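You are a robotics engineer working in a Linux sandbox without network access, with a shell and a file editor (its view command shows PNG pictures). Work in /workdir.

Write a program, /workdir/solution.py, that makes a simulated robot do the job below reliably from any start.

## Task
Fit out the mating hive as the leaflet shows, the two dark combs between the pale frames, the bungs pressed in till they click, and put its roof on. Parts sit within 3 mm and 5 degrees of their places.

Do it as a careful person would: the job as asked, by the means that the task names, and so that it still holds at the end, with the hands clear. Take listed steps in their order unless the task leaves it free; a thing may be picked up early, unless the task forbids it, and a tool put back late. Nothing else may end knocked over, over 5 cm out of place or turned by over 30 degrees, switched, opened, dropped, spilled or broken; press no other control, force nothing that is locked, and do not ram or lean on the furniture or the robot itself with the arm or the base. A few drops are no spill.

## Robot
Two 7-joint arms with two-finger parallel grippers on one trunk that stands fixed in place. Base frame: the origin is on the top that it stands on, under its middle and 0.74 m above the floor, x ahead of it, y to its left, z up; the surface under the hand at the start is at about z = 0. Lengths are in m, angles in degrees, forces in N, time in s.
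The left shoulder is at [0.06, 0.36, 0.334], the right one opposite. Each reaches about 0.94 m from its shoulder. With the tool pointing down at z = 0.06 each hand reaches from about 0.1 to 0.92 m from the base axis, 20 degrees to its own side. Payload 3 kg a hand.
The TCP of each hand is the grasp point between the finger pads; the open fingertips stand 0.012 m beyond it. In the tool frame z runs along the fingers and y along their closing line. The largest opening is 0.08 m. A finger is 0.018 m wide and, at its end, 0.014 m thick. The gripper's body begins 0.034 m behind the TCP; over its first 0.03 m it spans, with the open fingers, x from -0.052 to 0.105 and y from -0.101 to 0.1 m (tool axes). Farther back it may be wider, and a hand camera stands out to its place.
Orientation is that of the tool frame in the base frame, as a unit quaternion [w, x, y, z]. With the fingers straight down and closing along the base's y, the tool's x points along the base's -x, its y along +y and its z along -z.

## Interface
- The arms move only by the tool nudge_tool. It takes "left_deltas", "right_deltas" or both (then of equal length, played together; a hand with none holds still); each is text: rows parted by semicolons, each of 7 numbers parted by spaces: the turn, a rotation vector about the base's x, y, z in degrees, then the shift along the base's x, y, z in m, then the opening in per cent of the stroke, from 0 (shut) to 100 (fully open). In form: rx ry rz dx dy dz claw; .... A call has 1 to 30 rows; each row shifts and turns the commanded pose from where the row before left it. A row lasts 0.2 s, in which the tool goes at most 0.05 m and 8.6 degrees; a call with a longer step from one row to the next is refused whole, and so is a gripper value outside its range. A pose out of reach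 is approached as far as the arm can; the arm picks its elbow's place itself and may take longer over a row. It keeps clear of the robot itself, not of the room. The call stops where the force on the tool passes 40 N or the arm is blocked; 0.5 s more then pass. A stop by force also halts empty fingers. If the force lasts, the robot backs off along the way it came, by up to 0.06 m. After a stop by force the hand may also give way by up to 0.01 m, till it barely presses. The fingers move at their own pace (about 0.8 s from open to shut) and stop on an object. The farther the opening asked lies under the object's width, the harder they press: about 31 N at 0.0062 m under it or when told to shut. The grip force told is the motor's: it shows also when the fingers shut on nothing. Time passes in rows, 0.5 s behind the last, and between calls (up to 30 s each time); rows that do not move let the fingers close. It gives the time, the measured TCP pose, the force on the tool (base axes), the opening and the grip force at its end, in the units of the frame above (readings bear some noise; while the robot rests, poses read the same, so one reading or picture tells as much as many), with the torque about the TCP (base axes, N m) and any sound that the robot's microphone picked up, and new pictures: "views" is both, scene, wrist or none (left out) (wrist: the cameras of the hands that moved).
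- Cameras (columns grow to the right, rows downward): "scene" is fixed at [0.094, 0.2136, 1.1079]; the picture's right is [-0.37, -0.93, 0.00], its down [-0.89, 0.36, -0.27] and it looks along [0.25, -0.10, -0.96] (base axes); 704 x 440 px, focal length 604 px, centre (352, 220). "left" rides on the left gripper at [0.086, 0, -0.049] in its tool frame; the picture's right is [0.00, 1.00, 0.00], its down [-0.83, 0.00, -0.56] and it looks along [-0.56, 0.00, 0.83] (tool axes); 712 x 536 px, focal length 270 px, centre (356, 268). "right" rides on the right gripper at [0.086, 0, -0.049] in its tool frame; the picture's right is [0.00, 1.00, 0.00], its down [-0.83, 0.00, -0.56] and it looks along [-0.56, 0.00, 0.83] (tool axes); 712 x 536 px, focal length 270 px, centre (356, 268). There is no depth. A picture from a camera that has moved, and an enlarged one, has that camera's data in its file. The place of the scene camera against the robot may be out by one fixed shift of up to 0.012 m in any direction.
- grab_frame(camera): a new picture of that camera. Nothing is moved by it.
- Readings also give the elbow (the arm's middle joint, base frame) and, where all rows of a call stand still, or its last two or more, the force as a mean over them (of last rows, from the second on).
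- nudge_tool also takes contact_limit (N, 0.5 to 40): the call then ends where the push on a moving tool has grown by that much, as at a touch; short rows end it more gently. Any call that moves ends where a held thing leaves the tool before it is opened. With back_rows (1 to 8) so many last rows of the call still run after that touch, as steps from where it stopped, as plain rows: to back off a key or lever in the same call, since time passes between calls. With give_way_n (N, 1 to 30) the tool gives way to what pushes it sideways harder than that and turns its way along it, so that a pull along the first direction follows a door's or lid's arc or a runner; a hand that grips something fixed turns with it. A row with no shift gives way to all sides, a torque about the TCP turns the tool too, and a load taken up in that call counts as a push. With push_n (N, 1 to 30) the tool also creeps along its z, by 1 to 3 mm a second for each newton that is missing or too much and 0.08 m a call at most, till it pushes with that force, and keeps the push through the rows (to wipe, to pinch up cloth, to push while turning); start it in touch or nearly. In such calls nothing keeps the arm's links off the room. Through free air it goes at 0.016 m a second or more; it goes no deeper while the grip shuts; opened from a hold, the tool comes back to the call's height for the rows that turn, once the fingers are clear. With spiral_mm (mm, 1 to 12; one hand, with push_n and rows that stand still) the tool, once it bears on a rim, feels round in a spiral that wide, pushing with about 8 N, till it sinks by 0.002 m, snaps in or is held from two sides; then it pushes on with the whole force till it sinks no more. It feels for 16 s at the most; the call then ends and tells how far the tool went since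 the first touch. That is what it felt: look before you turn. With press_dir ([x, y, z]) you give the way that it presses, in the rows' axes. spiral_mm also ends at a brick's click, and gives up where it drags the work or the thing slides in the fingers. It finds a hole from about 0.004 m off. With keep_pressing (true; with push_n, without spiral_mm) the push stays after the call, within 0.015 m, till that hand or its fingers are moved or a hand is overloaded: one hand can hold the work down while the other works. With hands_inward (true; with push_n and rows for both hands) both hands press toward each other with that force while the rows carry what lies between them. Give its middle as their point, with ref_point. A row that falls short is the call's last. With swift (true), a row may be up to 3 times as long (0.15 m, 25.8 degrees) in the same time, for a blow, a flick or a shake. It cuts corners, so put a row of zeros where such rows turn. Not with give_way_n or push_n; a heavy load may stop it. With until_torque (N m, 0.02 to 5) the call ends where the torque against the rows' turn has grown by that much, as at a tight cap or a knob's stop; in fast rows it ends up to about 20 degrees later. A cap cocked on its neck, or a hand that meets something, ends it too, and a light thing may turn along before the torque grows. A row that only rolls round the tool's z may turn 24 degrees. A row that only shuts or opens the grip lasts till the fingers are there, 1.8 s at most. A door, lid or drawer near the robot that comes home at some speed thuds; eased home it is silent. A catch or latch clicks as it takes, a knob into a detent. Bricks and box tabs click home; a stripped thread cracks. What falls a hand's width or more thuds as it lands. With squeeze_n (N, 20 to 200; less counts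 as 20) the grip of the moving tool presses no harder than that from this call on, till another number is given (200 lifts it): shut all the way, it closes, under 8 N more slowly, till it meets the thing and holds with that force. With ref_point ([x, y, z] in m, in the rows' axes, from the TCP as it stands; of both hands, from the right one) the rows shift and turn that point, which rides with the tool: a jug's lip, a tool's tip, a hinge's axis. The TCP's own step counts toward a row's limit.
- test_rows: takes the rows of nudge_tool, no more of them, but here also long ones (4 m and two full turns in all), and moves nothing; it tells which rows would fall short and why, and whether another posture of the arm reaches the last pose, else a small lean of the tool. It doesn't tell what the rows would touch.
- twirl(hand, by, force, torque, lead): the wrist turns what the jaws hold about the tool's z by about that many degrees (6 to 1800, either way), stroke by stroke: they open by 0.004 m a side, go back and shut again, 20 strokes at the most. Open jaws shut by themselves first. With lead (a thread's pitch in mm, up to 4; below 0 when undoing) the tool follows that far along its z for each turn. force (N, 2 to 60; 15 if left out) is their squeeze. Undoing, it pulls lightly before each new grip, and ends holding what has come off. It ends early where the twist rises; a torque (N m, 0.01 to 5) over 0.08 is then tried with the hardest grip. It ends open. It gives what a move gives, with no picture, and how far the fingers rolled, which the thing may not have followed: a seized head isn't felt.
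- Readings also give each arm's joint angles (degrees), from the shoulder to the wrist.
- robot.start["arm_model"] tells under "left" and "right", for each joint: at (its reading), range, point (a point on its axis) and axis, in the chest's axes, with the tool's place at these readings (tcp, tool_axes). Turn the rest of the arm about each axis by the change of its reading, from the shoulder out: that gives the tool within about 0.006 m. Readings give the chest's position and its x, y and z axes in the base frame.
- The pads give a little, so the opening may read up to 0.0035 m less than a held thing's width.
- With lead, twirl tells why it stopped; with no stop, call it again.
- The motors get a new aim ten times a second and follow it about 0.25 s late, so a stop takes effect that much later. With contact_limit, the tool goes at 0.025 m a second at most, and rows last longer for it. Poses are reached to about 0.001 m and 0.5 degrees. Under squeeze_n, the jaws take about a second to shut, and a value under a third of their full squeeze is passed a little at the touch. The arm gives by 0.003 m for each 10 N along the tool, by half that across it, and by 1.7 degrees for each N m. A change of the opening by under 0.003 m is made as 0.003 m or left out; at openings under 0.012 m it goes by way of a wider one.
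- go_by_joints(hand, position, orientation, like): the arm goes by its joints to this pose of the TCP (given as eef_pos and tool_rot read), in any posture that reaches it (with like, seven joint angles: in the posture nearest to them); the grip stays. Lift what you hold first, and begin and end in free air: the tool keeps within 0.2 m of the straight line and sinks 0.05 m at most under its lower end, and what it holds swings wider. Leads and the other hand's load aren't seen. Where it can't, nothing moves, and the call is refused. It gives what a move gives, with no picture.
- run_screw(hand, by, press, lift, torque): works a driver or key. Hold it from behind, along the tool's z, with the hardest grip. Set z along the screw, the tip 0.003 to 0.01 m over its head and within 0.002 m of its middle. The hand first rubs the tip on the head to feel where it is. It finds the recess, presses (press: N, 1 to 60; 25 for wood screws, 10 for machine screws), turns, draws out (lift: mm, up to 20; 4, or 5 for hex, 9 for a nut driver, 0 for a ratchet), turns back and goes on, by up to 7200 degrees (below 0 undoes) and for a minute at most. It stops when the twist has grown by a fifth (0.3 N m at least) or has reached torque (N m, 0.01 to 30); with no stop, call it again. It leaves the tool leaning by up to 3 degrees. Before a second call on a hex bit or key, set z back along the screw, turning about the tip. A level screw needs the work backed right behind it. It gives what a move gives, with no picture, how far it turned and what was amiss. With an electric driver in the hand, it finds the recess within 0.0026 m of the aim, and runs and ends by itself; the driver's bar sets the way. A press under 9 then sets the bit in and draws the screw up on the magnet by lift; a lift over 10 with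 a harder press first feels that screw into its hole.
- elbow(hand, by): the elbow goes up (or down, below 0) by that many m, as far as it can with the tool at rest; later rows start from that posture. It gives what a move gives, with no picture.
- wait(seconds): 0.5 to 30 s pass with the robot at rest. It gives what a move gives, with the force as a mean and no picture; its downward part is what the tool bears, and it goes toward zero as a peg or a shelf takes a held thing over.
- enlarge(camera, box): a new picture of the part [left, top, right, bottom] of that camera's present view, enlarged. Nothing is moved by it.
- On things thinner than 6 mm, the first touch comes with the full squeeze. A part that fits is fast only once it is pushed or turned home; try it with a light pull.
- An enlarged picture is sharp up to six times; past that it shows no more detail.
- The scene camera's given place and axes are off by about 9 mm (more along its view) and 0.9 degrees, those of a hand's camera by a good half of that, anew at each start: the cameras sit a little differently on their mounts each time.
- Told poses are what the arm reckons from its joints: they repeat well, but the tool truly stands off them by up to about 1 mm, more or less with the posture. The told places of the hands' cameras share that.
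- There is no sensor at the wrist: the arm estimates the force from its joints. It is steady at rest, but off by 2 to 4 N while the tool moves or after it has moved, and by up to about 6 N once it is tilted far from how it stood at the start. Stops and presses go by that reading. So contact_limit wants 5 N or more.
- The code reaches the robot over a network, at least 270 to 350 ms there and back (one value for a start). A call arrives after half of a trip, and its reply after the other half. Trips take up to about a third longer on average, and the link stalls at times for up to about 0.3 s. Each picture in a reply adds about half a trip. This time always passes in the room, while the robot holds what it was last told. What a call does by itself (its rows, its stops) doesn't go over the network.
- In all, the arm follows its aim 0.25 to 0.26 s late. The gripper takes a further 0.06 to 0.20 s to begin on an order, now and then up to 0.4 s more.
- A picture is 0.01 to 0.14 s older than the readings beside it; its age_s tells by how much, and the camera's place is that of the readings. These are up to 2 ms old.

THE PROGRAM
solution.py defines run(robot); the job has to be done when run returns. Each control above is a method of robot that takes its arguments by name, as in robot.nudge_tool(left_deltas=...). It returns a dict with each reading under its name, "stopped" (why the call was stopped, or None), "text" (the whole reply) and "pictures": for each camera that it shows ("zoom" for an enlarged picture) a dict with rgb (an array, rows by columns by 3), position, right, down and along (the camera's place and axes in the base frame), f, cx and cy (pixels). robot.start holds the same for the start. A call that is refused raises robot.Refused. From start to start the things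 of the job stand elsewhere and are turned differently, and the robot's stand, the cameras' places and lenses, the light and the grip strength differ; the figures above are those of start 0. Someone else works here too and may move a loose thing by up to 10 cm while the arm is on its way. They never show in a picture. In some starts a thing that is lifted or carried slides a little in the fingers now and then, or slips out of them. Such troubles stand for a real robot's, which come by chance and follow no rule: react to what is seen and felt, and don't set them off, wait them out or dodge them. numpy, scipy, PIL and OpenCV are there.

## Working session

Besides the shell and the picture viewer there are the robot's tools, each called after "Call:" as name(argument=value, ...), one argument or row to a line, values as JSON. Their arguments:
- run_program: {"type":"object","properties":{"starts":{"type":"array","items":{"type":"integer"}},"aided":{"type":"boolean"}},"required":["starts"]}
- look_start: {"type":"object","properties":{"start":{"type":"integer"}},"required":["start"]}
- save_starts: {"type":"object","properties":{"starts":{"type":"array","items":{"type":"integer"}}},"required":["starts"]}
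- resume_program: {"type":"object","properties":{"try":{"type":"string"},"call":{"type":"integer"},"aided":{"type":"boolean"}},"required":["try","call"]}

Start 0 reads:
t: 0.0
left_eef_pos: [0.4724, 0.508, 0.3603]
left_tool_rot: [0.0, 0.0, 1.0, 0.0]
left_force: [0.0, 0.0, 0.0]
left_torque: [0.0, 0.0, 0.0]
left_grip_width: 0.0799
left_grasp_force: 0.3
left_joint angles: [-18.4, -20.2, -1.2, 135.8, -0.5, 64.4, -19.3]
left_elbow: [0.0289, 0.3522, 0.659]
right_eef_pos: [0.5469, -0.0423, 0.3085]
right_tool_rot: [0.0, 0.0, 1.0, 0.0]
right_force: [0.0, 0.0, 0.0]
right_torque: [0.0, 0.0, 0.0]
right_grip_width: 0.0799
right_grasp_force: 0.0
right_joint angles: [28.8, 6.9, 4.4, 113.3, -0.6, 59.8, 33.5]
right_elbow: [0.1621, -0.2969, 0.6379]
chest position: [-0.0, -0.0001, 0.3341]
chest axes: [[1.0, 0.0, 0.0], [0.0, 1.0, 0.0], [0.0, 0.0, 1.0]]
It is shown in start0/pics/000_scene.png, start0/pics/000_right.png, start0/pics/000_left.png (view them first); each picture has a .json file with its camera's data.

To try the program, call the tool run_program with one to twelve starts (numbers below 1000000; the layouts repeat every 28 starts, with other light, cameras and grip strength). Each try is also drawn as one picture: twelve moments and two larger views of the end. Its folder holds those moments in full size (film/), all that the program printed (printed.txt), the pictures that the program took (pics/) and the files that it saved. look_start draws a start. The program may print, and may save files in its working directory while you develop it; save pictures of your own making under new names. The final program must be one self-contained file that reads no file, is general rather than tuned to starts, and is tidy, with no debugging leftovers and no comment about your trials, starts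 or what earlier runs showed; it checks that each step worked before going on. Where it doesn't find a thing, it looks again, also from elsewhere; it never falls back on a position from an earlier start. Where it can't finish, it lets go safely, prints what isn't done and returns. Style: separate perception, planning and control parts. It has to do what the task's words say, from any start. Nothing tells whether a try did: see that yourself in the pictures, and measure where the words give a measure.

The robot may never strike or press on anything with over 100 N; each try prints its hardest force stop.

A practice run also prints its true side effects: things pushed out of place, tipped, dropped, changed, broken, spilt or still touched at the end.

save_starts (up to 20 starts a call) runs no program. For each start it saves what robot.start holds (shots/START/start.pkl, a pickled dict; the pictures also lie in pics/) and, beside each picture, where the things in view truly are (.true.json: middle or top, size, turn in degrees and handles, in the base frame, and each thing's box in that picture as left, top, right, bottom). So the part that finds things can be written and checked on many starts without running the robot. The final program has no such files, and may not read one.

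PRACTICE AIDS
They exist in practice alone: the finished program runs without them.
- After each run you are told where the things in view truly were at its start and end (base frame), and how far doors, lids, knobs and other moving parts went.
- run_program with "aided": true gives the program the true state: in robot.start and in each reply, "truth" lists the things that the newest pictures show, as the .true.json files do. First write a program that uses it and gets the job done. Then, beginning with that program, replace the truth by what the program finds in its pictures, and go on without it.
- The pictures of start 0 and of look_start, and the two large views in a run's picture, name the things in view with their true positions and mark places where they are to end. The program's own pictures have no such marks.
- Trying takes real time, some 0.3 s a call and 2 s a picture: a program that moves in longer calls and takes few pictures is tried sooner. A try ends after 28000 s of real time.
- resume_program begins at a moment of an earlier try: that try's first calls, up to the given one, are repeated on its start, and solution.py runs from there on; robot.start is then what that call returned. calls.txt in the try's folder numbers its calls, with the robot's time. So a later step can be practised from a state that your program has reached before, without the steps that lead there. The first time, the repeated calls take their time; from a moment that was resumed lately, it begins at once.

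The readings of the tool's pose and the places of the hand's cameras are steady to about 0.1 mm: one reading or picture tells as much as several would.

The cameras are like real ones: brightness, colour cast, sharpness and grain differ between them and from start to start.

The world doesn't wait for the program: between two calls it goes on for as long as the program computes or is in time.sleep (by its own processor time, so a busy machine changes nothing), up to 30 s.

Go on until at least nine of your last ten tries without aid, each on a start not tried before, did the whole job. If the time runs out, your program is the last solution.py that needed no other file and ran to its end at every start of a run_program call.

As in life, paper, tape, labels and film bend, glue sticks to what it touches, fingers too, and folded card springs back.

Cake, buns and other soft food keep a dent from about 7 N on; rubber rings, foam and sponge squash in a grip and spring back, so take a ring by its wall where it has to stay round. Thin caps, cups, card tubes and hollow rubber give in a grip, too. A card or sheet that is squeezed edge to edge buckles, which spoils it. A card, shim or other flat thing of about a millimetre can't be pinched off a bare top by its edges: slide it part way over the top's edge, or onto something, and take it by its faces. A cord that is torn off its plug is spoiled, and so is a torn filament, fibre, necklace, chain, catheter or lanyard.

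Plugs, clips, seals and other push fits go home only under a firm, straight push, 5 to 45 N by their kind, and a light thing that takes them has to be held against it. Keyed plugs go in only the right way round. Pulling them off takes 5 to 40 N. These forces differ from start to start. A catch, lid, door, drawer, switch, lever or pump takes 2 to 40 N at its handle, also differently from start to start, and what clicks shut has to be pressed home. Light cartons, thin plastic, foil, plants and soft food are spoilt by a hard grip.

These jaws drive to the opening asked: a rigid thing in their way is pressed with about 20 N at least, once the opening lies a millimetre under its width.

```bash
cd /workdir; ls -laR . | head -50; cat start0/pics/*.json; nproc; free -g; python3 -V
```

```text
.:
total 16
drwxr-xr-x  4 agent agent 4096 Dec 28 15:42 .
drwxr-xr-x 22 root  root  4096 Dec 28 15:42 ..
drwxr-xr-x  2 agent agent 4096 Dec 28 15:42 pics
drwxr-xr-x  3 agent agent 4096 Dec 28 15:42 start0

./pics:
total 8
drwxr-xr-x 2 agent agent 4096 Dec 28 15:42 .
drwxr-xr-x 4 agent agent 4096 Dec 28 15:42 ..

./start0:
total 12
drwxr-xr-x 3 agent agent 4096 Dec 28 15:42 .
drwxr-xr-x 4 agent agent 4096 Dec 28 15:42 ..
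drwxr-xr-x 2 agent agent 4096 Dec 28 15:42 pics

./start0/pics:
total 1400
drwxr-xr-x 2 agent agent   4096 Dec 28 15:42 .
drwxr-xr-x 3 agent agent   4096 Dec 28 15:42 ..
-rw-r--r-- 1 agent agent    197 Jan  1  1970 000_left.json
-rw-r--r-- 1 agent agent 536387 Jan  1  1970 000_left.png
-rw-r--r-- 1 agent agent    198 Jan  1  1970 000_right.json
-rw-r--r-- 1 agent agent 427237 Jan  1  1970 000_right.png
-rw-r--r-- 1 agent agent    197 Jan  1  1970 000_scene.json
-rw-r--r-- 1 agent agent 445033 Jan  1  1970 000_scene.png
{"position": [0.3865, 0.5081, 0.4097], "right": [-0.0004, 1.0, -0.0004], "down": [0.8269, 0.0004, 0.5623], "along": [0.5623, -0.0001, -0.8269], "f": 270.5, "cx": 356.0, "cy": 268.0, "age_s": 0.025}{"position": [0.4606, -0.0423, 0.3578], "right": [-0.0001, 1.0, -0.0007], "down": [0.8269, 0.0005, 0.5624], "along": [0.5624, -0.0005, -0.8269], "f": 270.5, "cx": 356.0, "cy": 268.0, "age_s": 0.052}{"position": [0.094, 0.2136, 1.1079], "right": [-0.3711, -0.9286, 0.0], "down": [-0.893, 0.3569, -0.2742], "along": [0.2546, -0.1017, -0.9617], "f": 604.4, "cx": 352.0, "cy": 220.0, "age_s": 0.042}2
               total        used        free      shared  buff/cache   available
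Mem:               3           0           3           0           0           3
Swap:              0           0           0
Python 3.13.15
```

View /workdir/start0/pics/000_scene.png

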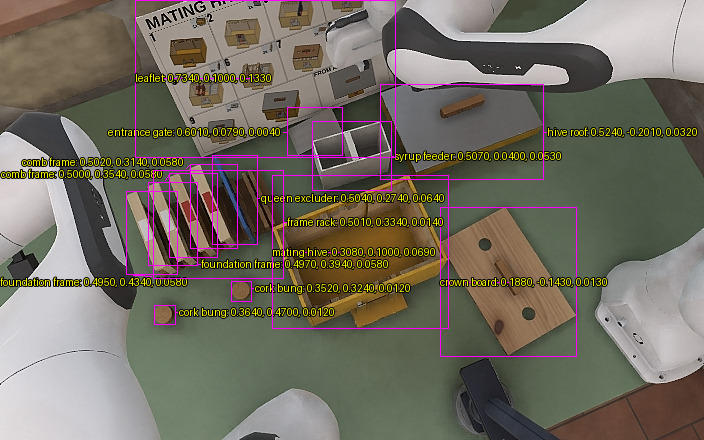

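View /workdir/start0/pics/000_right.png

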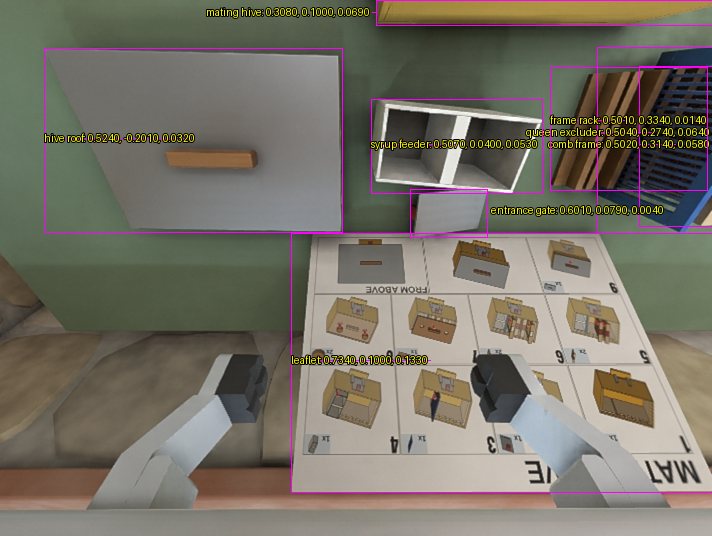

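View /workdir/start0/pics/000_left.png

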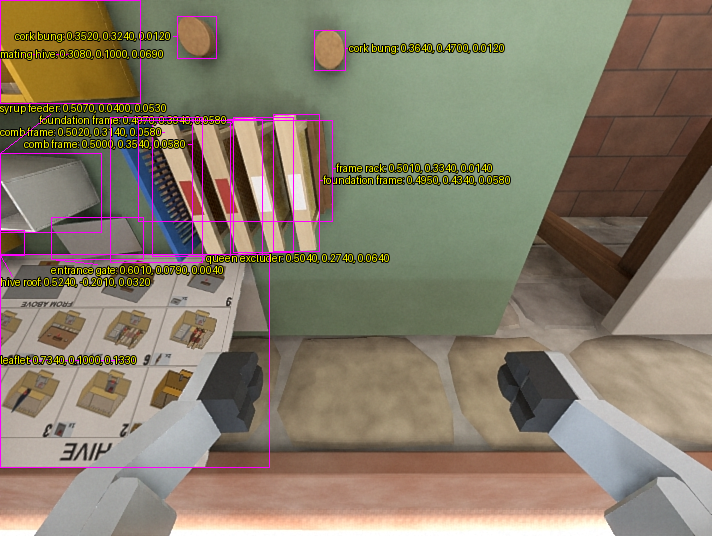

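Call:
save_starts(
  starts=[0,1,2,3,4,5,6,7,8,9,10,11,12,13],
)

```text
shots/0: start.pkl, pics/000_scene.true.json, pics/000_right.true.json, pics/000_left.true.json
shots/1: start.pkl, pics/000_scene.true.json, pics/000_right.true.json, pics/000_left.true.json
shots/2: start.pkl, pics/000_scene.true.json, pics/000_right.true.json, pics/000_left.true.json
shots/3: start.pkl, pics/000_scene.true.json, pics/000_right.true.json, pics/000_left.true.json
shots/4: start.pkl, pics/000_scene.true.json, pics/000_right.true.json, pics/000_left.true.json
shots/5: start.pkl, pics/000_scene.true.json, pics/000_right.true.json, pics/000_left.true.json
shots/6: start.pkl, pics/000_scene.true.json, pics/000_right.true.json, pics/000_left.true.json
shots/7: start.pkl, pics/000_scene.true.json, pics/000_right.true.json, pics/000_left.true.json
shots/8: start.pkl, pics/000_scene.true.json, pics/000_right.true.json, pics/000_left.true.json
shots/9: start.pkl, pics/000_scene.true.json, pics/000_right.true.json, pics/000_left.true.json
shots/10: start.pkl, pics/000_scene.true.json, pics/000_right.true.json, pics/000_left.true.json
shots/11: start.pkl, pics/000_scene.true.json, pics/000_right.true.json, pics/000_left.true.json
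shots/12: start.pkl, pics/000_scene.true.json, pics/000_right.true.json, pics/000_left.true.json
shots/13: start.pkl, pics/000_scene.true.json, pics/000_right.true.json, pics/000_left.true.json
```

Call:
look_start(
  start=1,
)

```text
t: 0.0
left_eef_pos: [0.4613, 0.5184, 0.3842]
left_tool_rot: [-0.001, -0.001, 1.0, 0.001]
left_force: [0.0, 0.0, 0.0]
left_torque: [0.0, 0.0, 0.0]
left_grip_width: 0.08
left_grasp_force: 0.0
left_joint angles: [-20.3, -22.3, -1.0, 134.1, -0.6, 68.3, -21.0]
left_elbow: [0.0188, 0.3459, 0.6579]
right_eef_pos: [0.6281, 0.0615, 0.2856]
right_tool_rot: [0.0, -0.001, 1.0, 0.0]
right_force: [0.0, 0.0, 0.0]
right_torque: [0.0, 0.0, 0.0]
right_grip_width: 0.08
right_grasp_force: 0.1
right_joint angles: [33.7, 30.9, 3.6, 81.6, -2.0, 67.5, 37.6]
right_elbow: [0.2509, -0.226, 0.5628]
chest position: [0.0001, -0.0, 0.3341]
chest axes: [[1.0, 0.0004, 0.0], [-0.0004, 1.0, 0.0], [0.0, 0.0, 1.0]]
pictures: runs/002_start1/pics/000_scene.png, runs/002_start1/pics/000_right.png, runs/002_start1/pics/000_left.png
```

```bash
cd /workdir; cat shots/0/pics/000_scene.true.json | python3 -m json.tool --compact; ls shots/0 shots/0/pics; python3 -c "
import pickle
d=pickle.load(open('shots/0/start.pkl','rb'))
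for k,v in d.items():
    if k=='pictures':
        for c,p in v.items(): print(c,{a:(b if a!='rgb' else b.shape) for a,b in p.items()})
    else: print(k,v)
"; pip list 2>/dev/null
```

```text
{"time_s":0.0,"things":[{"name":"foundation frame","centre":[0.495,0.434,0.058],"size":[0.02,0.15,0.1],"yaw":-87.0,"tilt":0,"foot_top_z":[0.008,0.108],"box":[126,191,177,274]},{"name":"comb frame","centre":[0.5,0.354,0.058],"size":[0.02,0.15,0.1],"yaw":-87.0,"tilt":0,"foot_top_z":[0.008,0.108],"box":[169,173,217,257]},{"name":"comb frame","centre":[0.502,0.314,0.058],"size":[0.02,0.15,0.1],"yaw":-87.0,"tilt":0,"foot_top_z":[0.008,0.108],"box":[190,164,237,248]},{"name":"foundation frame","centre":[0.497,0.394,0.058],"size":[0.02,0.15,0.1],"yaw":-87.0,"tilt":0,"foot_top_z":[0.008,0.108],"box":[148,182,197,265]},{"name":"queen excluder","centre":[0.504,0.274,0.064],"size":[0.006,0.15,0.112],"yaw":-87.0,"tilt":0,"foot_top_z":[0.008,0.12],"box":[212,155,257,244]},{"name":"entrance gate","centre":[0.601,0.079,0.004],"size":[0.06,0.024,0.1],"yaw":1.0,"tilt":76,"foot_top_z":[-0.02,0.028],"box":[287,107,342,155]},{"name":"syrup feeder","centre":[0.507,0.04,0.053],"size":[0.063,0.133,0.105],"yaw":175.0,"tilt":0,"foot_top_z":[0.0,0.105],"box":[312,121,391,190]},{"name":"crown board","centre":[0.188,-0.143,0.013],"size":[0.24,0.15,0.026],"yaw":7.0,"tilt":0,"foot_top_z":[0.0,0.026],"box":[440,207,576,356]},{"name":"hive roof","centre":[0.524,-0.201,0.032],"size":[0.272,0.182,0.064],"yaw":-91.0,"tilt":0,"foot_top_z":[0.0,0.064],"box":[380,84,543,179]},{"name":"cork bung","centre":[0.352,0.324,0.012],"size":[0.034,0.034,0.023],"yaw":99.0,"tilt":0,"foot_top_z":[0.0,0.023],"box":[231,281,251,301]},{"name":"cork bung","centre":[0.364,0.47,0.012],"size":[0.034,0.034,0.023],"yaw":-153.0,"tilt":0,"foot_top_z":[0.0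,0.023],"box":[154,305,175,324]},{"name":"leaflet","centre":[0.734,0.1,0.133],"size":[0.42,0.193,0.265],"yaw":-90.0,"tilt":0,"foot_top_z":[0.0,0.265],"box":[135,0,395,157]},{"name":"mating hive","centre":[0.308,0.1,0.069],"size":[0.254,0.199,0.137],"yaw":-90.0,"tilt":0,"foot_top_z":[0.0,0.137],"box":[272,175,448,328]},{"name":"frame rack","centre":[0.501,0.334,0.014],"size":[0.25,0.12,0.028],"yaw":-87.0,"tilt":0,"foot_top_z":[0.0,0.028],"box":[153,170,283,278]}]}
shots/0:
pics
start.pkl

shots/0/pics:
000_left.json
000_left.png
000_left.true.json
000_right.json
000_right.png
000_right.true.json
000_scene.json
000_scene.png
000_scene.true.json
stopped None
text t: 0.0
left_eef_pos: [0.4724, 0.508, 0.3603]
left_tool_rot: [0.0, 0.0, 1.0, 0.0]
left_force: [0.0, 0.0, 0.0]
left_torque: [0.0, 0.0, 0.0]
left_grip_width: 0.0799
left_grasp_force: 0.3
left_joint angles: [-18.4, -20.2, -1.2, 135.8, -0.5, 64.4, -19.3]
left_elbow: [0.0289, 0.3522, 0.659]
right_eef_pos: [0.5469, -0.0423, 0.3085]
right_tool_rot: [0.0, 0.0, 1.0, 0.0]
right_force: [0.0, 0.0, 0.0]
right_torque: [0.0, 0.0, 0.0]
right_grip_width: 0.0799
right_grasp_force: 0.0
right_joint angles: [28.8, 6.9, 4.4, 113.3, -0.6, 59.8, 33.5]
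right_elbow: [0.1621, -0.2969, 0.6379]
chest position: [-0.0, -0.0001, 0.3341]
chest axes: [[1.0, 0.0, 0.0], [0.0, 1.0, 0.0], [0.0, 0.0, 1.0]]
t 0.0
left_eef_pos [0.4724, 0.508, 0.3603]
left_tool_rot [0.0, 0.0, 1.0, 0.0]
left_force [0.0, 0.0, 0.0]
left_torque [0.0, 0.0, 0.0]
left_grip_width 0.0799
left_grasp_force 0.3
left_joint angles [-18.4, -20.2, -1.2, 135.8, -0.5, 64.4, -19.3]
left_elbow [0.0289, 0.3522, 0.659]
right_eef_pos [0.5469, -0.0423, 0.3085]
right_tool_rot [0.0, 0.0, 1.0, 0.0]
right_force [0.0, 0.0, 0.0]
right_torque [0.0, 0.0, 0.0]
right_grip_width 0.0799
right_grasp_force 0.0
right_joint angles [28.8, 6.9, 4.4, 113.3, -0.6, 59.8, 33.5]
right_elbow [0.1621, -0.2969, 0.6379]
chest position [-0.0, -0.0001, 0.3341]
chest axes [[1.0, 0.0, 0.0], [0.0, 1.0, 0.0], [0.0, 0.0, 1.0]]
scene {'position': array([0.094 , 0.2136, 1.1079]), 'right': array([-0.3711, -0.9286,  0.    ]), 'down': array([-0.893 ,  0.3569, -0.2742]), 'along': array([ 0.2546, -0.1017, -0.9617]), 'f': 604.4, 'cx': 352.0, 'cy': 220.0, 'age_s': 0.042, 'rgb': (440, 704, 3)}
right {'position': array([ 0.4606, -0.0423,  0.3578]), 'right': array([-1.e-04,  1.e+00, -7.e-04]), 'down': array([8.269e-01, 5.000e-04, 5.624e-01]), 'along': array([ 5.624e-01, -5.000e-04, -8.269e-01]), 'f': 270.5, 'cx': 356.0, 'cy': 268.0, 'age_s': 0.052, 'rgb': (536, 712, 3)}
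left {'position': array([0.3865, 0.5081, 0.4097]), 'right': array([-4.e-04,  1.e+00, -4.e-04]), 'down': array([8.269e-01, 4.000e-04, 5.623e-01]), 'along': array([ 5.623e-01, -1.000e-04, -8.269e-01]), 'f': 270.5, 'cx': 356.0, 'cy': 268.0, 'age_s': 0.025, 'rgb': (536, 712, 3)}
arm_model {'left': {'at': [-18.41, -20.22, -1.21, 135.85, -0.47, 64.35, -19.33], 'range': [[-164.0, 164.0], [-99.0, 99.0], [-164.0, 164.0], [6.0, 174.0], [-164.0, 164.0], [-33.0, 179.0], [-209.0, 119.0]], 'point': [[0.06, 0.36, 0.0], [0.06, 0.36, 0.0], [-0.0436, 0.3255, 0.2966], [0.0292, 0.3516, 0.3251], [0.3894, 0.4787, 0.2333], [0.3894, 0.4787, 0.2333], [0.4724, 0.5079, 0.1264]], 'axis': [[0.0, 0.0, -1.0], [-0.3157, 0.9488, 0.0], [0.328, 0.1091, -0.9384], [-0.3345, 0.9424, -0.0073], [-0.8507, -0.2986, 0.4326], [-0.3312, 0.9436, 0.0001], [-0.0002, -0.0001, 1.0]], 'slides': [False, False, False, False, False, False, False], 'tcp': [0.4724, 0.5079, 0.0264], 'tool_axes': [[-1.0, -0.0003, -0.0002], [-0.0003, 1.0, 0.0001], [0.0002, 0.0001, -1.0]]}, 'right': {'at': [28.81, 6.94, 4.44, 113.32, -0.63, 59.77, 33.54], 'range': [[-164.0, 164.0], [-99.0, 99.0], [-164.0, 164.0], [6.0, 174.0], [-164.0, 164.0], [-33.0, 179.0], [-209.0, 119.0]], 'point': [[0.06, -0.36, 0.0], [0.06, -0.36, 0.0], [0.0935, -0.3416, 0.3137], [0.1619, -0.2966, 0.3038], [0.4736, -0.0912, 0.1816], [0.4736, -0.0912, 0.1816], [0.5469, -0.0426, 0.0746]], 'axis': [[0.0, 0.0, 1.0], [-0.4819, 0.8762, 0.0], [0.1059, 0.0583, 0.9927], [-0.5478, 0.8366, 0.0094], [0.7201, 0.4772, -0.5037], [-0.5525, 0.8335, -0.0002], [0.0, -0.0003, -1.0]], 'slides': [False, False, False, False, False, False, False], 'tcp': [0.5469, -0.0426, -0.0254], 'tool_axes': [[-1.0, 0.0001, 0.0], [0.0001, 1.0, -0.0003], [0.0, -0.0003, -1.0]]}}
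```

View /workdir/runs/002_start1/pics/000_scene.png

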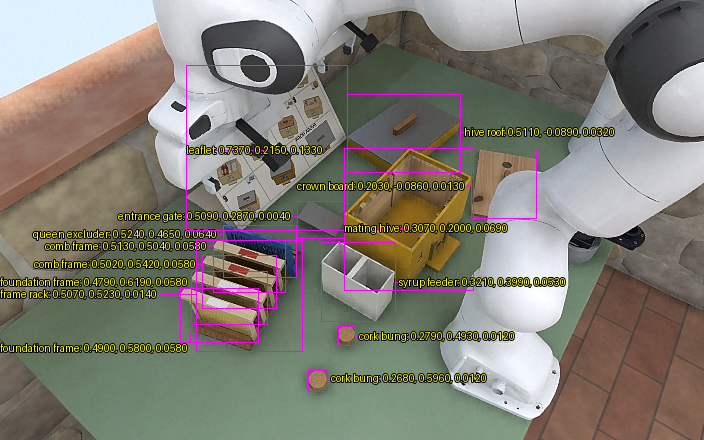

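Call:
save_starts(
  starts=[14,15,16,17,18,19,20,21,22,23,24,25,26,27],
)

```text
shots/14: start.pkl, pics/000_scene.true.json, pics/000_right.true.json, pics/000_left.true.json
shots/15: start.pkl, pics/000_scene.true.json, pics/000_right.true.json, pics/000_left.true.json
shots/16: start.pkl, pics/000_scene.true.json, pics/000_right.true.json, pics/000_left.true.json
shots/17: start.pkl, pics/000_scene.true.json, pics/000_right.true.json, pics/000_left.true.json
shots/18: start.pkl, pics/000_scene.true.json, pics/000_right.true.json, pics/000_left.true.json
shots/19: start.pkl, pics/000_scene.true.json, pics/000_right.true.json, pics/000_left.true.json
shots/20: start.pkl, pics/000_scene.true.json, pics/000_right.true.json, pics/000_left.true.json
shots/21: start.pkl, pics/000_scene.true.json, pics/000_right.true.json, pics/000_left.true.json
shots/22: start.pkl, pics/000_scene.true.json, pics/000_right.true.json, pics/000_left.true.json
shots/23: start.pkl, pics/000_scene.true.json, pics/000_right.true.json, pics/000_left.true.json
shots/24: start.pkl, pics/000_scene.true.json, pics/000_right.true.json, pics/000_left.true.json
shots/25: start.pkl, pics/000_scene.true.json, pics/000_right.true.json, pics/000_left.true.json
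shots/26: start.pkl, pics/000_scene.true.json, pics/000_right.true.json, pics/000_left.true.json
shots/27: start.pkl, pics/000_scene.true.json, pics/000_right.true.json, pics/000_left.true.json
```

```bash
cd /workdir; mkdir -p dev; cat > dev/tab.py <<'E'
import json,pickle,numpy as np
from PIL import Image
for s in range(28):
    T={}
    for c in ['scene','left','right']:
        for t in json.load(open(f'shots/{s}/pics/000_{c}.true.json'))['things']:
            T[(t['name'],tuple(t['centre']))]=t
    d=pickle.load(open(f'shots/{s}/start.pkl','rb'))
    print('==',s,'cam',d['scene']['position'],d['scene']['f'],d['scene']['rgb'].shape,'L',d['left_eef_pos'],'R',d['right_eef_pos'],d['chest position'], d['left']['f'], d['left']['rgb'].shape)
    print('  '+' | '.join(f"{k[0].split()[0][:5]+k[0].split()[-1][:2]} {t['centre'][0]:.3f} {t['centre'][1]:.3f} {t['yaw']:.0f}" for k,t in sorted(T.items())))
ims=[Image.open(f'shots/{s}/pics/000_scene.png').resize((528,330)) for s in range(28)]
for k in range(3):
    M=Image.new('RGB',(528*3,330*4))
    for i,im in enumerate(ims[k*12:k*12+12]): M.paste(im,(528*(i%3),330*(i//3)))
    M.save(f'dev/m{k}.jpg',quality=88)
E
python3 dev/tab.py; python3 -c "import numpy,scipy,cv2,PIL;print(numpy.__version__,scipy.__version__,cv2.__version__,PIL.__version__)"; python3 -c "import matplotlib"; python3 -c "import torch";python3 -c "import mujoco"; which gcc
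```

```text
2.3.5 1.16.1 4.12.0 12.3.0Traceback (most recent call last):
  File "/workdir/dev/tab.py", line 9, in <module>
    print('==',s,'cam',d['scene']['position'],d['scene']['f'],d['scene']['rgb'].shape,'L',d['left_eef_pos'],'R',d['right_eef_pos'],d['chest position'], d['left']['f'], d['left']['rgb'].shape)
                       ~^^^^^^^^^
KeyError: 'scene'
Traceback (most recent call last):
  File "<string>", line 1, in <module>
    import matplotlib
ModuleNotFoundError: No module named 'matplotlib'
Traceback (most recent call last):
  File "<string>", line 1, in <module>
    import torch
ModuleNotFoundError: No module named 'torch'
which: no gcc in (/usr/local/sbin:/usr/local/bin:/usr/sbin:/usr/bin:/sbin:/bin)
```

```bash
cd /workdir; sed -i "s/d\['scene'\]/d['pictures']['scene']/g; s/d\['left'\]/d['pictures']['left']/g" dev/tab.py; python3 dev/tab.py
```

```text
== 0 cam [0.094  0.2136 1.1079] 604.4 (440, 704, 3) L [0.4724, 0.508, 0.3603] R [0.5469, -0.0423, 0.3085] [-0.0, -0.0001, 0.3341] 270.5 (536, 712, 3)
  combfr 0.500 0.354 -87 | combfr 0.502 0.314 -87 | corkbu 0.352 0.324 99 | corkbu 0.364 0.470 -153 | crownbo 0.188 -0.143 7 | entraga 0.601 0.079 1 | foundfr 0.495 0.434 -87 | foundfr 0.497 0.394 -87 | framera 0.501 0.334 -87 | hivero 0.524 -0.201 -91 | leaflle 0.734 0.100 -90 | matinhi 0.308 0.100 -90 | queenex 0.504 0.274 -87 | syrupfe 0.507 0.040 175
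== 1 cam [0.0316 0.8299 0.8574] 470.2 (440, 704, 3) L [0.4613, 0.5184, 0.3842] R [0.6281, 0.0615, 0.2856] [0.0001, -0.0, 0.3341] 270.5 (536, 712, 3)
  combfr 0.502 0.542 -74 | combfr 0.513 0.504 -74 | corkbu 0.268 0.596 -8 | corkbu 0.279 0.493 -20 | crownbo 0.203 -0.086 -69 | entraga 0.509 0.287 102 | foundfr 0.479 0.619 -74 | foundfr 0.490 0.580 -74 | framera 0.507 0.523 -74 | hivero 0.511 -0.089 -97 | leaflle 0.737 0.215 -90 | matinhi 0.307 0.200 -90 | queenex 0.524 0.465 -74 | syrupfe 0.321 0.399 -88
== 2 cam [0.0294 0.8331 0.7433] 448.6 (440, 704, 3) L [0.552, 0.3988, 0.347] R [0.5211, -0.04, 0.3746] [0.0001, 0.0003, 0.334] 270.5 (536, 712, 3)
  combfr 0.497 0.257 -96 | combfr 0.501 0.297 -96 | corkbu 0.282 0.248 -65 | corkbu 0.363 0.339 -121 | crownbo 0.264 -0.298 -172 | entraga 0.307 0.498 114 | foundfr 0.506 0.337 -96 | foundfr 0.510 0.376 -96 | framera 0.499 0.277 -96 | hivero 0.518 -0.289 -86 | leaflle 0.734 0.000 -90 | matinhi 0.308 0.000 -90 | queenex 0.492 0.217 -96 | syrupfe 0.503 0.057 24
== 3 cam [ 0.0952 -0.8425  0.8592] 403.6 (440, 704, 3) L [0.6104, 0.1014, 0.3503] R [0.503, -0.3113, 0.3817] [-0.0001, 0.0, 0.3339] 270.5 (536, 712, 3)
  combfr 0.485 0.105 -86 | combfr 0.488 0.065 -86 | corkbu 0.322 0.099 82 | corkbu 0.328 0.034 -101 | crownbo 0.195 -0.530 5 | entraga 0.304 0.250 59 | foundfr 0.479 0.184 -86 | foundfr 0.482 0.145 -86 | framera 0.486 0.085 -86 | hivero 0.512 -0.500 -90 | leaflle 0.738 -0.238 -90 | matinhi 0.308 -0.200 -90 | queenex 0.490 0.025 -86 | syrupfe 0.512 -0.264 -49
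== 4 cam [-0.0319  0.0202  1.1326] 604.4 (440, 704, 3) L [0.4315, 0.3137, 0.3641] R [0.6076, -0.0663, 0.3082] [0.0, 0.0, 0.334] 270.5 (536, 712, 3)
  combfr 0.453 0.151 -92 | combfr 0.454 0.191 -92 | corkbu 0.269 0.139 -81 | corkbu 0.296 0.252 -92 | crownbo 0.241 -0.388 114 | entraga 0.577 -0.062 -17 | foundfr 0.456 0.231 -92 | foundfr 0.457 0.271 -92 | framera 0.453 0.171 -92 | hivero 0.513 -0.411 -95 | leaflle 0.734 -0.100 -90 | matinhi 0.308 -0.100 -90 | queenex 0.451 0.111 -92 | syrupfe 0.345 0.403 102
== 5 cam [0.0393 0.1477 1.1339] 390.4 (440, 704, 3) L [0.4508, 0.4246, 0.3777] R [0.6476, -0.0471, 0.3351] [-0.0, -0.0, 0.3342] 270.5 (536, 712, 3)
  combfr 0.443 0.198 -101 | combfr 0.450 0.238 -101 | corkbu 0.219 0.235 18 | corkbu 0.282 0.231 -95 | crownbo 0.232 -0.410 -108 | entraga 0.490 -0.002 -168 | foundfr 0.458 0.277 -101 | foundfr 0.466 0.316 -101 | framera 0.446 0.218 -101 | hivero 0.463 -0.205 -90 | leaflle 0.674 -0.098 -89 | queenex 0.435 0.159 -101 | syrupfe 0.110 0.121 156
== 6 cam [-0.042   0.1944  0.9648] 460.8 (440, 704, 3) L [0.5783, 0.156, 0.3728] R [0.6235, -0.2774, 0.3749] [-0.0001, -0.0001, 0.3341] 270.5 (536, 712, 3)
  combfr 0.494 0.030 -90 | combfr 0.494 0.070 -90 | corkbu 0.256 0.173 -58 | corkbu 0.359 0.098 160 | crownbo 0.229 -0.552 -33 | entraga 0.595 -0.252 4 | foundfr 0.494 0.110 -90 | foundfr 0.494 0.150 -90 | framera 0.494 0.050 -90 | hivero 0.501 -0.517 -85 | leaflle 0.734 -0.200 -90 | matinhi 0.308 -0.200 -90 | queenex 0.495 -0.010 -90 | syrupfe 0.259 0.037 0
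== 7 cam [ 0.0932 -0.9123  0.8584] 457.0 (440, 704, 3) L [0.6219, 0.1456, 0.2845] R [0.5456, -0.4125, 0.3335] [0.0, 0.0001, 0.334] 270.5 (536, 712, 3)
  combfr 0.484 0.059 -95 | combfr 0.488 0.099 -95 | corkbu 0.279 0.127 -50 | corkbu 0.368 0.215 -89 | crownbo 0.197 -0.514 10 | entraga 0.254 0.010 -116 | foundfr 0.492 0.139 -95 | foundfr 0.495 0.179 -95 | framera 0.486 0.079 -95 | hivero 0.518 -0.550 -87 | leaflle 0.726 -0.161 -91 | matinhi 0.308 -0.200 -90 | queenex 0.480 0.019 -95 | syrupfe 0.503 -0.265 130
== 8 cam [-0.0253  0.776   0.8504] 604.4 (440, 704, 3) L [0.3867, 0.4852, 0.3916] R [0.6016, 0.0381, 0.3007] [0.0001, -0.0001, 0.334] 270.5 (536, 712, 3)
  combfr 0.502 0.410 -117 | combfr 0.520 0.446 -117 | corkbu 0.240 0.419 -75 | corkbu 0.302 0.405 -124 | crownbo 0.208 -0.160 -11 | entraga 0.505 -0.007 174 | foundfr 0.538 0.482 -117 | foundfr 0.556 0.517 -117 | framera 0.511 0.428 -117 | hivero 0.514 -0.230 -96 | leaflle 0.734 0.100 -90 | matinhi 0.307 0.100 -90 | queenex 0.484 0.375 -117 | syrupfe 0.246 0.315 -95
== 9 cam [-0.0056  0.2222  0.9721] 525.1 (440, 704, 3) L [0.5643, 0.0312, 0.364] R [0.5325, -0.355, 0.37] [0.0001, 0.0, 0.3338] 270.5 (536, 712, 3)
  combfr 0.474 0.081 -81 | combfr 0.480 0.041 -81 | corkbu 0.254 0.058 -32 | corkbu 0.335 -0.024 -97 | crownbo 0.194 -0.519 12 | entraga 0.552 -0.290 1 | foundfr 0.461 0.160 -81 | foundfr 0.467 0.120 -81 | framera 0.477 0.061 -81 | hivero 0.469 -0.553 -95 | leaflle 0.684 -0.250 -90 | matinhi 0.258 -0.250 -90 | queenex 0.486 0.002 -81 | syrupfe 0.437 -0.241 -156
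== 10 cam [ 0.074  -0.0869  1.1162] 604.4 (440, 704, 3) L [0.5428, 0.0258, 0.3427] R [0.4656, -0.3972, 0.3189] [-0.0, 0.0, 0.3341] 270.5 (536, 712, 3)
  combfr 0.468 0.091 -74 | combfr 0.478 0.052 -74 | corkbu 0.275 0.028 -74 | corkbu 0.346 0.021 -90 | crownbo 0.243 -0.543 -79 | entraga 0.194 -0.010 167 | foundfr 0.446 0.168 -74 | foundfr 0.457 0.129 -74 | framera 0.473 0.071 -74 | hivero 0.469 -0.534 -87 | leaflle 0.684 -0.250 -90 | matinhi 0.258 -0.250 -90 | queenex 0.489 0.014 -74 | syrupfe 0.421 -0.251 172
== 11 cam [-8.000e-04  8.304e-01  6.741e-01] 464.5 (440, 704, 3) L [0.3716, 0.5245, 0.3469] R [0.4827, 0.0514, 0.3654] [0.0, -0.0002, 0.3339] 270.5 (536, 712, 3)
  combfr 0.504 0.442 -78 | combfr 0.512 0.403 -78 | corkbu 0.366 0.417 -87 | corkbu 0.371 0.510 122 | crownbo 0.174 -0.146 171 | entraga 0.270 0.493 -145 | foundfr 0.487 0.520 -78 | foundfr 0.496 0.481 -78 | framera 0.508 0.423 -78 | hivero 0.524 0.013 -90 | leaflle 0.737 0.132 -90 | matinhi 0.307 0.100 -90 | queenex 0.521 0.364 -78 | syrupfe 0.273 0.316 -91
== 12 cam [-0.0456 -0.722   0.9748] 442.2 (440, 704, 3) L [0.4803, 0.0682, 0.3651] R [0.4088, -0.3225, 0.3613] [0.0001, 0.0001, 0.3343] 270.5 (536, 712, 3)
  combfr 0.473 0.039 -93 | combfr 0.475 0.079 -93 | corkbu 0.330 -0.015 -71 | corkbu 0.355 0.066 -94 | crownbo 0.228 -0.552 -70 | entraga 0.533 -0.235 -163 | foundfr 0.478 0.119 -93 | foundfr 0.480 0.159 -93 | framera 0.474 0.059 -93 | hivero 0.489 -0.539 -83 | leaflle 0.723 -0.292 -88 | matinhi 0.308 -0.250 -90 | queenex 0.471 -0.001 -93 | syrupfe 0.215 -0.038 -71
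== 13 cam [0.0251 0.6812 0.6895] 467.9 (440, 704, 3) L [0.5751, 0.2904, 0.3504] R [0.5977, -0.1369, 0.3238] [-0.0, -0.0002, 0.334] 270.5 (536, 712, 3)
  combfr 0.531 0.174 -90 | combfr 0.531 0.214 -90 | corkbu 0.275 0.174 -105 | corkbu 0.316 0.108 -88 | crownbo 0.275 -0.451 -128 | entraga 0.303 0.358 126 | foundfr 0.531 0.254 -90 | foundfr 0.531 0.294 -90 | framera 0.531 0.194 -90 | hivero 0.521 -0.371 -88 | leaflle 0.734 -0.100 -90 | matinhi 0.308 -0.100 -90 | queenex 0.530 0.134 -90 | syrupfe 0.512 -0.051 79
== 14 cam [-0.0064  0.6905  0.6398] 509.4 (440, 704, 3) L [0.5299, 0.3639, 0.3167] R [0.4823, -0.0513, 0.3883] [-0.0, -0.0, 0.3339] 270.5 (536, 712, 3)
  combfr 0.475 0.223 -91 | combfr 0.476 0.263 -91 | corkbu 0.299 0.340 42 | corkbu 0.345 0.191 -116 | crownbo 0.239 -0.385 -92 | foundfr 0.477 0.303 -91 | foundfr 0.478 0.343 -91 | framera 0.476 0.243 -91 | hivero 0.444 -0.343 -86 | leaflle 0.676 -0.033 -88 | matinhi 0.258 -0.050 -90 | queenex 0.475 0.183 -91 | syrupfe 0.450 0.041 100
== 15 cam [-0.0438  0.2092  1.0135] 581.9 (440, 704, 3) L [0.6206, 0.1554, 0.3869] R [0.4621, -0.3406, 0.337] [-0.0001, 0.0, 0.3339] 270.5 (536, 712, 3)
  combfr 0.457 0.058 -95 | combfr 0.461 0.097 -95 | corkbu 0.291 0.058 143 | corkbu 0.299 0.168 -118 | crownbo 0.180 -0.562 140 | entraga 0.461 -0.201 -86 | foundfr 0.464 0.137 -95 | foundfr 0.467 0.177 -95 | framera 0.459 0.078 -95 | hivero 0.468 -0.574 -85 | leaflle 0.684 -0.250 -90 | matinhi 0.258 -0.250 -90 | queenex 0.454 0.018 -95 | syrupfe 0.195 -0.002 -167
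== 16 cam [0.0265 0.7197 0.7712] 538.7 (440, 704, 3) L [0.4559, 0.3593, 0.3557] R [0.4836, -0.0409, 0.3761] [-0.0001, -0.0001, 0.3341] 270.5 (536, 712, 3)
  combfr 0.506 0.315 -110 | combfr 0.520 0.352 -110 | corkbu 0.264 0.353 -93 | corkbu 0.373 0.231 -69 | crownbo 0.269 -0.227 0 | entraga 0.469 -0.018 -13 | foundfr 0.533 0.390 -110 | foundfr 0.547 0.428 -110 | framera 0.513 0.334 -110 | hivero 0.511 -0.347 -90 | leaflle 0.734 0.000 -90 | matinhi 0.308 0.000 -90 | queenex 0.493 0.277 -110 | syrupfe 0.548 -0.038 170
== 17 cam [0.1508 0.9372 0.4461] 500.8 (440, 704, 3) L [0.3209, 0.4652, 0.3846] R [0.5495, 0.1084, 0.3565] [0.0001, 0.0, 0.3341] 270.5 (536, 712, 3)
  combfr 0.471 0.376 -94 | combfr 0.474 0.416 -94 | corkbu 0.318 0.484 -139 | corkbu 0.345 0.368 -69 | crownbo 0.178 -0.175 87 | entraga 0.660 0.376 76 | foundfr 0.476 0.456 -94 | foundfr 0.479 0.496 -94 | framera 0.472 0.396 -94 | hivero 0.512 -0.200 -90 | leaflle 0.724 0.074 -88 | matinhi 0.307 0.100 -90 | queenex 0.468 0.336 -94 | syrupfe 0.486 0.090 -12
== 18 cam [-0.0069  0.9578  0.4033] 533.0 (440, 704, 3) L [0.3391, 0.481, 0.3537] R [0.4845, 0.0206, 0.3242] [0.0, 0.0, 0.334] 270.5 (536, 712, 3)
  combfr 0.507 0.365 -93 | combfr 0.509 0.405 -93 | corkbu 0.260 0.510 -51 | corkbu 0.362 0.412 62 | crownbo 0.242 -0.163 168 | entraga 0.282 0.295 -100 | foundfr 0.512 0.445 -93 | foundfr 0.514 0.485 -93 | framera 0.508 0.385 -93 | hivero 0.519 -0.179 -91 | leaflle 0.731 0.079 -90 | matinhi 0.308 0.100 -90 | queenex 0.505 0.325 -93 | syrupfe 0.491 0.155 94
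== 19 cam [-0.0703  0.8529  0.6911] 604.4 (440, 704, 3) L [0.4643, 0.5041, 0.3337] R [0.5991, -0.0223, 0.3351] [-0.0, 0.0001, 0.334] 270.5 (536, 712, 3)
  combfr 0.513 0.318 -89 | combfr 0.513 0.358 -89 | corkbu 0.255 0.310 -78 | corkbu 0.354 0.354 121 | entraga 0.480 0.008 90 | foundfr 0.512 0.398 -89 | foundfr 0.512 0.438 -89 | framera 0.513 0.338 -89 | hivero 0.501 -0.318 -78 | leaflle 0.734 0.000 -90 | matinhi 0.308 0.000 -90 | queenex 0.514 0.278 -89 | syrupfe 0.189 0.210 -66
== 20 cam [ 0.091  -0.8255  0.821 ] 533.8 (440, 704, 3) L [0.4438, 0.2838, 0.3506] R [0.5368, -0.1429, 0.2953] [0.0001, 0.0, 0.3341] 270.5 (536, 712, 3)
  combfr 0.525 0.239 -87 | combfr 0.527 0.199 -87 | corkbu 0.385 0.199 -108 | crownbo 0.315 -0.473 89 | entraga 0.532 -0.153 -67 | foundfr 0.521 0.319 -87 | foundfr 0.523 0.279 -87 | framera 0.526 0.219 -87 | hivero 0.526 -0.366 -90 | leaflle 0.732 -0.066 -90 | matinhi 0.308 -0.100 -90 | queenex 0.529 0.159 -87 | syrupfe 0.240 0.147 136
== 21 cam [-0.6022  1.8323  1.0074] 604.4 (440, 704, 3) L [0.5127, 0.3978, 0.3636] R [0.5146, -0.0349, 0.2873] [0.0, 0.0002, 0.3341] 270.5 (536, 712, 3)
  combfr 0.511 0.297 -85 | combfr 0.515 0.257 -85 | corkbu 0.234 0.336 45 | corkbu 0.376 0.338 -104 | crownbo 0.288 -0.315 100 | entraga 0.471 -0.075 -175 | foundfr 0.504 0.376 -85 | foundfr 0.507 0.337 -85 | framera 0.513 0.277 -85 | hivero 0.510 -0.328 -86 | leaflle 0.727 0.023 -90 | matinhi 0.308 0.000 -90 | queenex 0.518 0.217 -85 | syrupfe 0.225 0.215 -30
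== 22 cam [ 0.0992 -0.936   0.8525] 486.6 (440, 704, 3) L [0.5693, 0.1188, 0.292] R [0.4366, -0.3215, 0.2883] [-0.0002, 0.0, 0.3339] 270.5 (536, 712, 3)
  combfr 0.411 0.038 -93 | combfr 0.413 0.078 -93 | corkbu 0.269 0.032 -90 | corkbu 0.271 0.113 64 | crownbo 0.156 -0.551 3 | entraga 0.600 0.056 -84 | foundfr 0.415 0.118 -93 | foundfr 0.418 0.158 -93 | framera 0.412 0.058 -93 | hivero 0.459 -0.557 89 | leaflle 0.672 -0.247 -91 | matinhi 0.258 -0.250 -90 | queenex 0.408 -0.002 -93 | syrupfe 0.159 -0.005 127
== 23 cam [ 0.044  -0.8347  0.8904] 508.2 (440, 704, 3) L [0.6132, 0.1899, 0.364] R [0.6061, -0.3465, 0.3379] [-0.0001, -0.0001, 0.334] 270.5 (536, 712, 3)
  combfr 0.519 0.076 -92 | combfr 0.520 0.116 -92 | corkbu 0.336 0.183 -105 | corkbu 0.360 0.072 55 | crownbo 0.233 -0.519 -171 | entraga 0.483 -0.177 173 | foundfr 0.522 0.156 -92 | foundfr 0.523 0.196 -92 | framera 0.520 0.096 -92 | hivero 0.527 -0.492 -90 | leaflle 0.732 -0.151 -89 | matinhi 0.308 -0.200 -90 | queenex 0.518 0.036 -92 | syrupfe 0.231 0.036 -52
== 24 cam [ 0.1734 -0.7791  0.7848] 429.2 (440, 704, 3) L [0.4992, 0.268, 0.3152] R [0.6051, -0.1809, 0.2948] [0.0, -0.0, 0.3341] 270.5 (536, 712, 3)
  combfr 0.495 0.183 -90 | combfr 0.495 0.223 -90 | corkbu 0.280 0.286 163 | corkbu 0.314 0.225 -73 | crownbo 0.312 -0.426 -92 | entraga 0.163 0.114 40 | foundfr 0.495 0.263 -90 | foundfr 0.495 0.303 -90 | framera 0.495 0.203 -90 | hivero 0.520 -0.327 92 | leaflle 0.734 -0.100 -90 | matinhi 0.308 -0.100 -90 | queenex 0.496 0.143 -90 | syrupfe 0.514 -0.078 -136
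== 25 cam [-0.0594 -0.199   0.9996] 441.6 (440, 704, 3) L [0.3339, 0.5088, 0.36] R [0.5573, 0.0556, 0.345] [0.0001, -0.0, 0.3338] 270.5 (536, 712, 3)
  combfr 0.478 0.568 -73 | combfr 0.489 0.529 -73 | corkbu 0.262 0.611 -111 | corkbu 0.276 0.528 -55 | crownbo 0.212 -0.085 136 | entraga 0.571 0.347 14 | foundfr 0.454 0.644 -73 | foundfr 0.466 0.606 -73 | framera 0.484 0.549 -73 | hivero 0.515 -0.128 -92 | leaflle 0.731 0.235 -91 | matinhi 0.307 0.200 -90 | queenex 0.501 0.491 -73 | syrupfe 0.486 0.244 -173
== 26 cam [-0.2202  0.2505  0.7909] 539.6 (440, 704, 3) L [0.6209, 0.1242, 0.3816] R [0.4992, -0.3685, 0.2956] [0.0, -0.0002, 0.3339] 270.5 (536, 712, 3)
  combfr 0.486 0.050 -87 | combfr 0.488 0.010 -87 | corkbu 0.191 0.131 -74 | corkbu 0.280 0.106 173 | crownbo 0.191 -0.548 -78 | entraga 0.467 -0.187 -41 | foundfr 0.481 0.130 -87 | foundfr 0.484 0.090 -87 | framera 0.487 0.030 -87 | hivero 0.462 -0.537 -87 | leaflle 0.684 -0.200 -90 | matinhi 0.258 -0.200 -90 | queenex 0.491 -0.030 -87 | syrupfe 0.267 0.002 -65
== 27 cam [-0.1091  0.256   0.8927] 528.5 (440, 704, 3) L [0.5544, 0.0752, 0.2825] R [0.4307, -0.3668, 0.346] [-0.0, 0.0, 0.3341] 270.5 (536, 712, 3)
  combfr 0.431 0.084 -82 | combfr 0.437 0.044 -82 | corkbu 0.179 0.040 -87 | corkbu 0.206 -0.028 -109 | crownbo 0.197 -0.529 -12 | entraga 0.465 -0.201 -123 | foundfr 0.420 0.163 -82 | foundfr 0.426 0.124 -82 | framera 0.434 0.064 -82 | hivero 0.470 -0.526 -93 | leaflle 0.684 -0.250 -90 | matinhi 0.258 -0.250 -90 | queenex 0.442 0.005 -82 | syrupfe 0.426 -0.299 -178
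```

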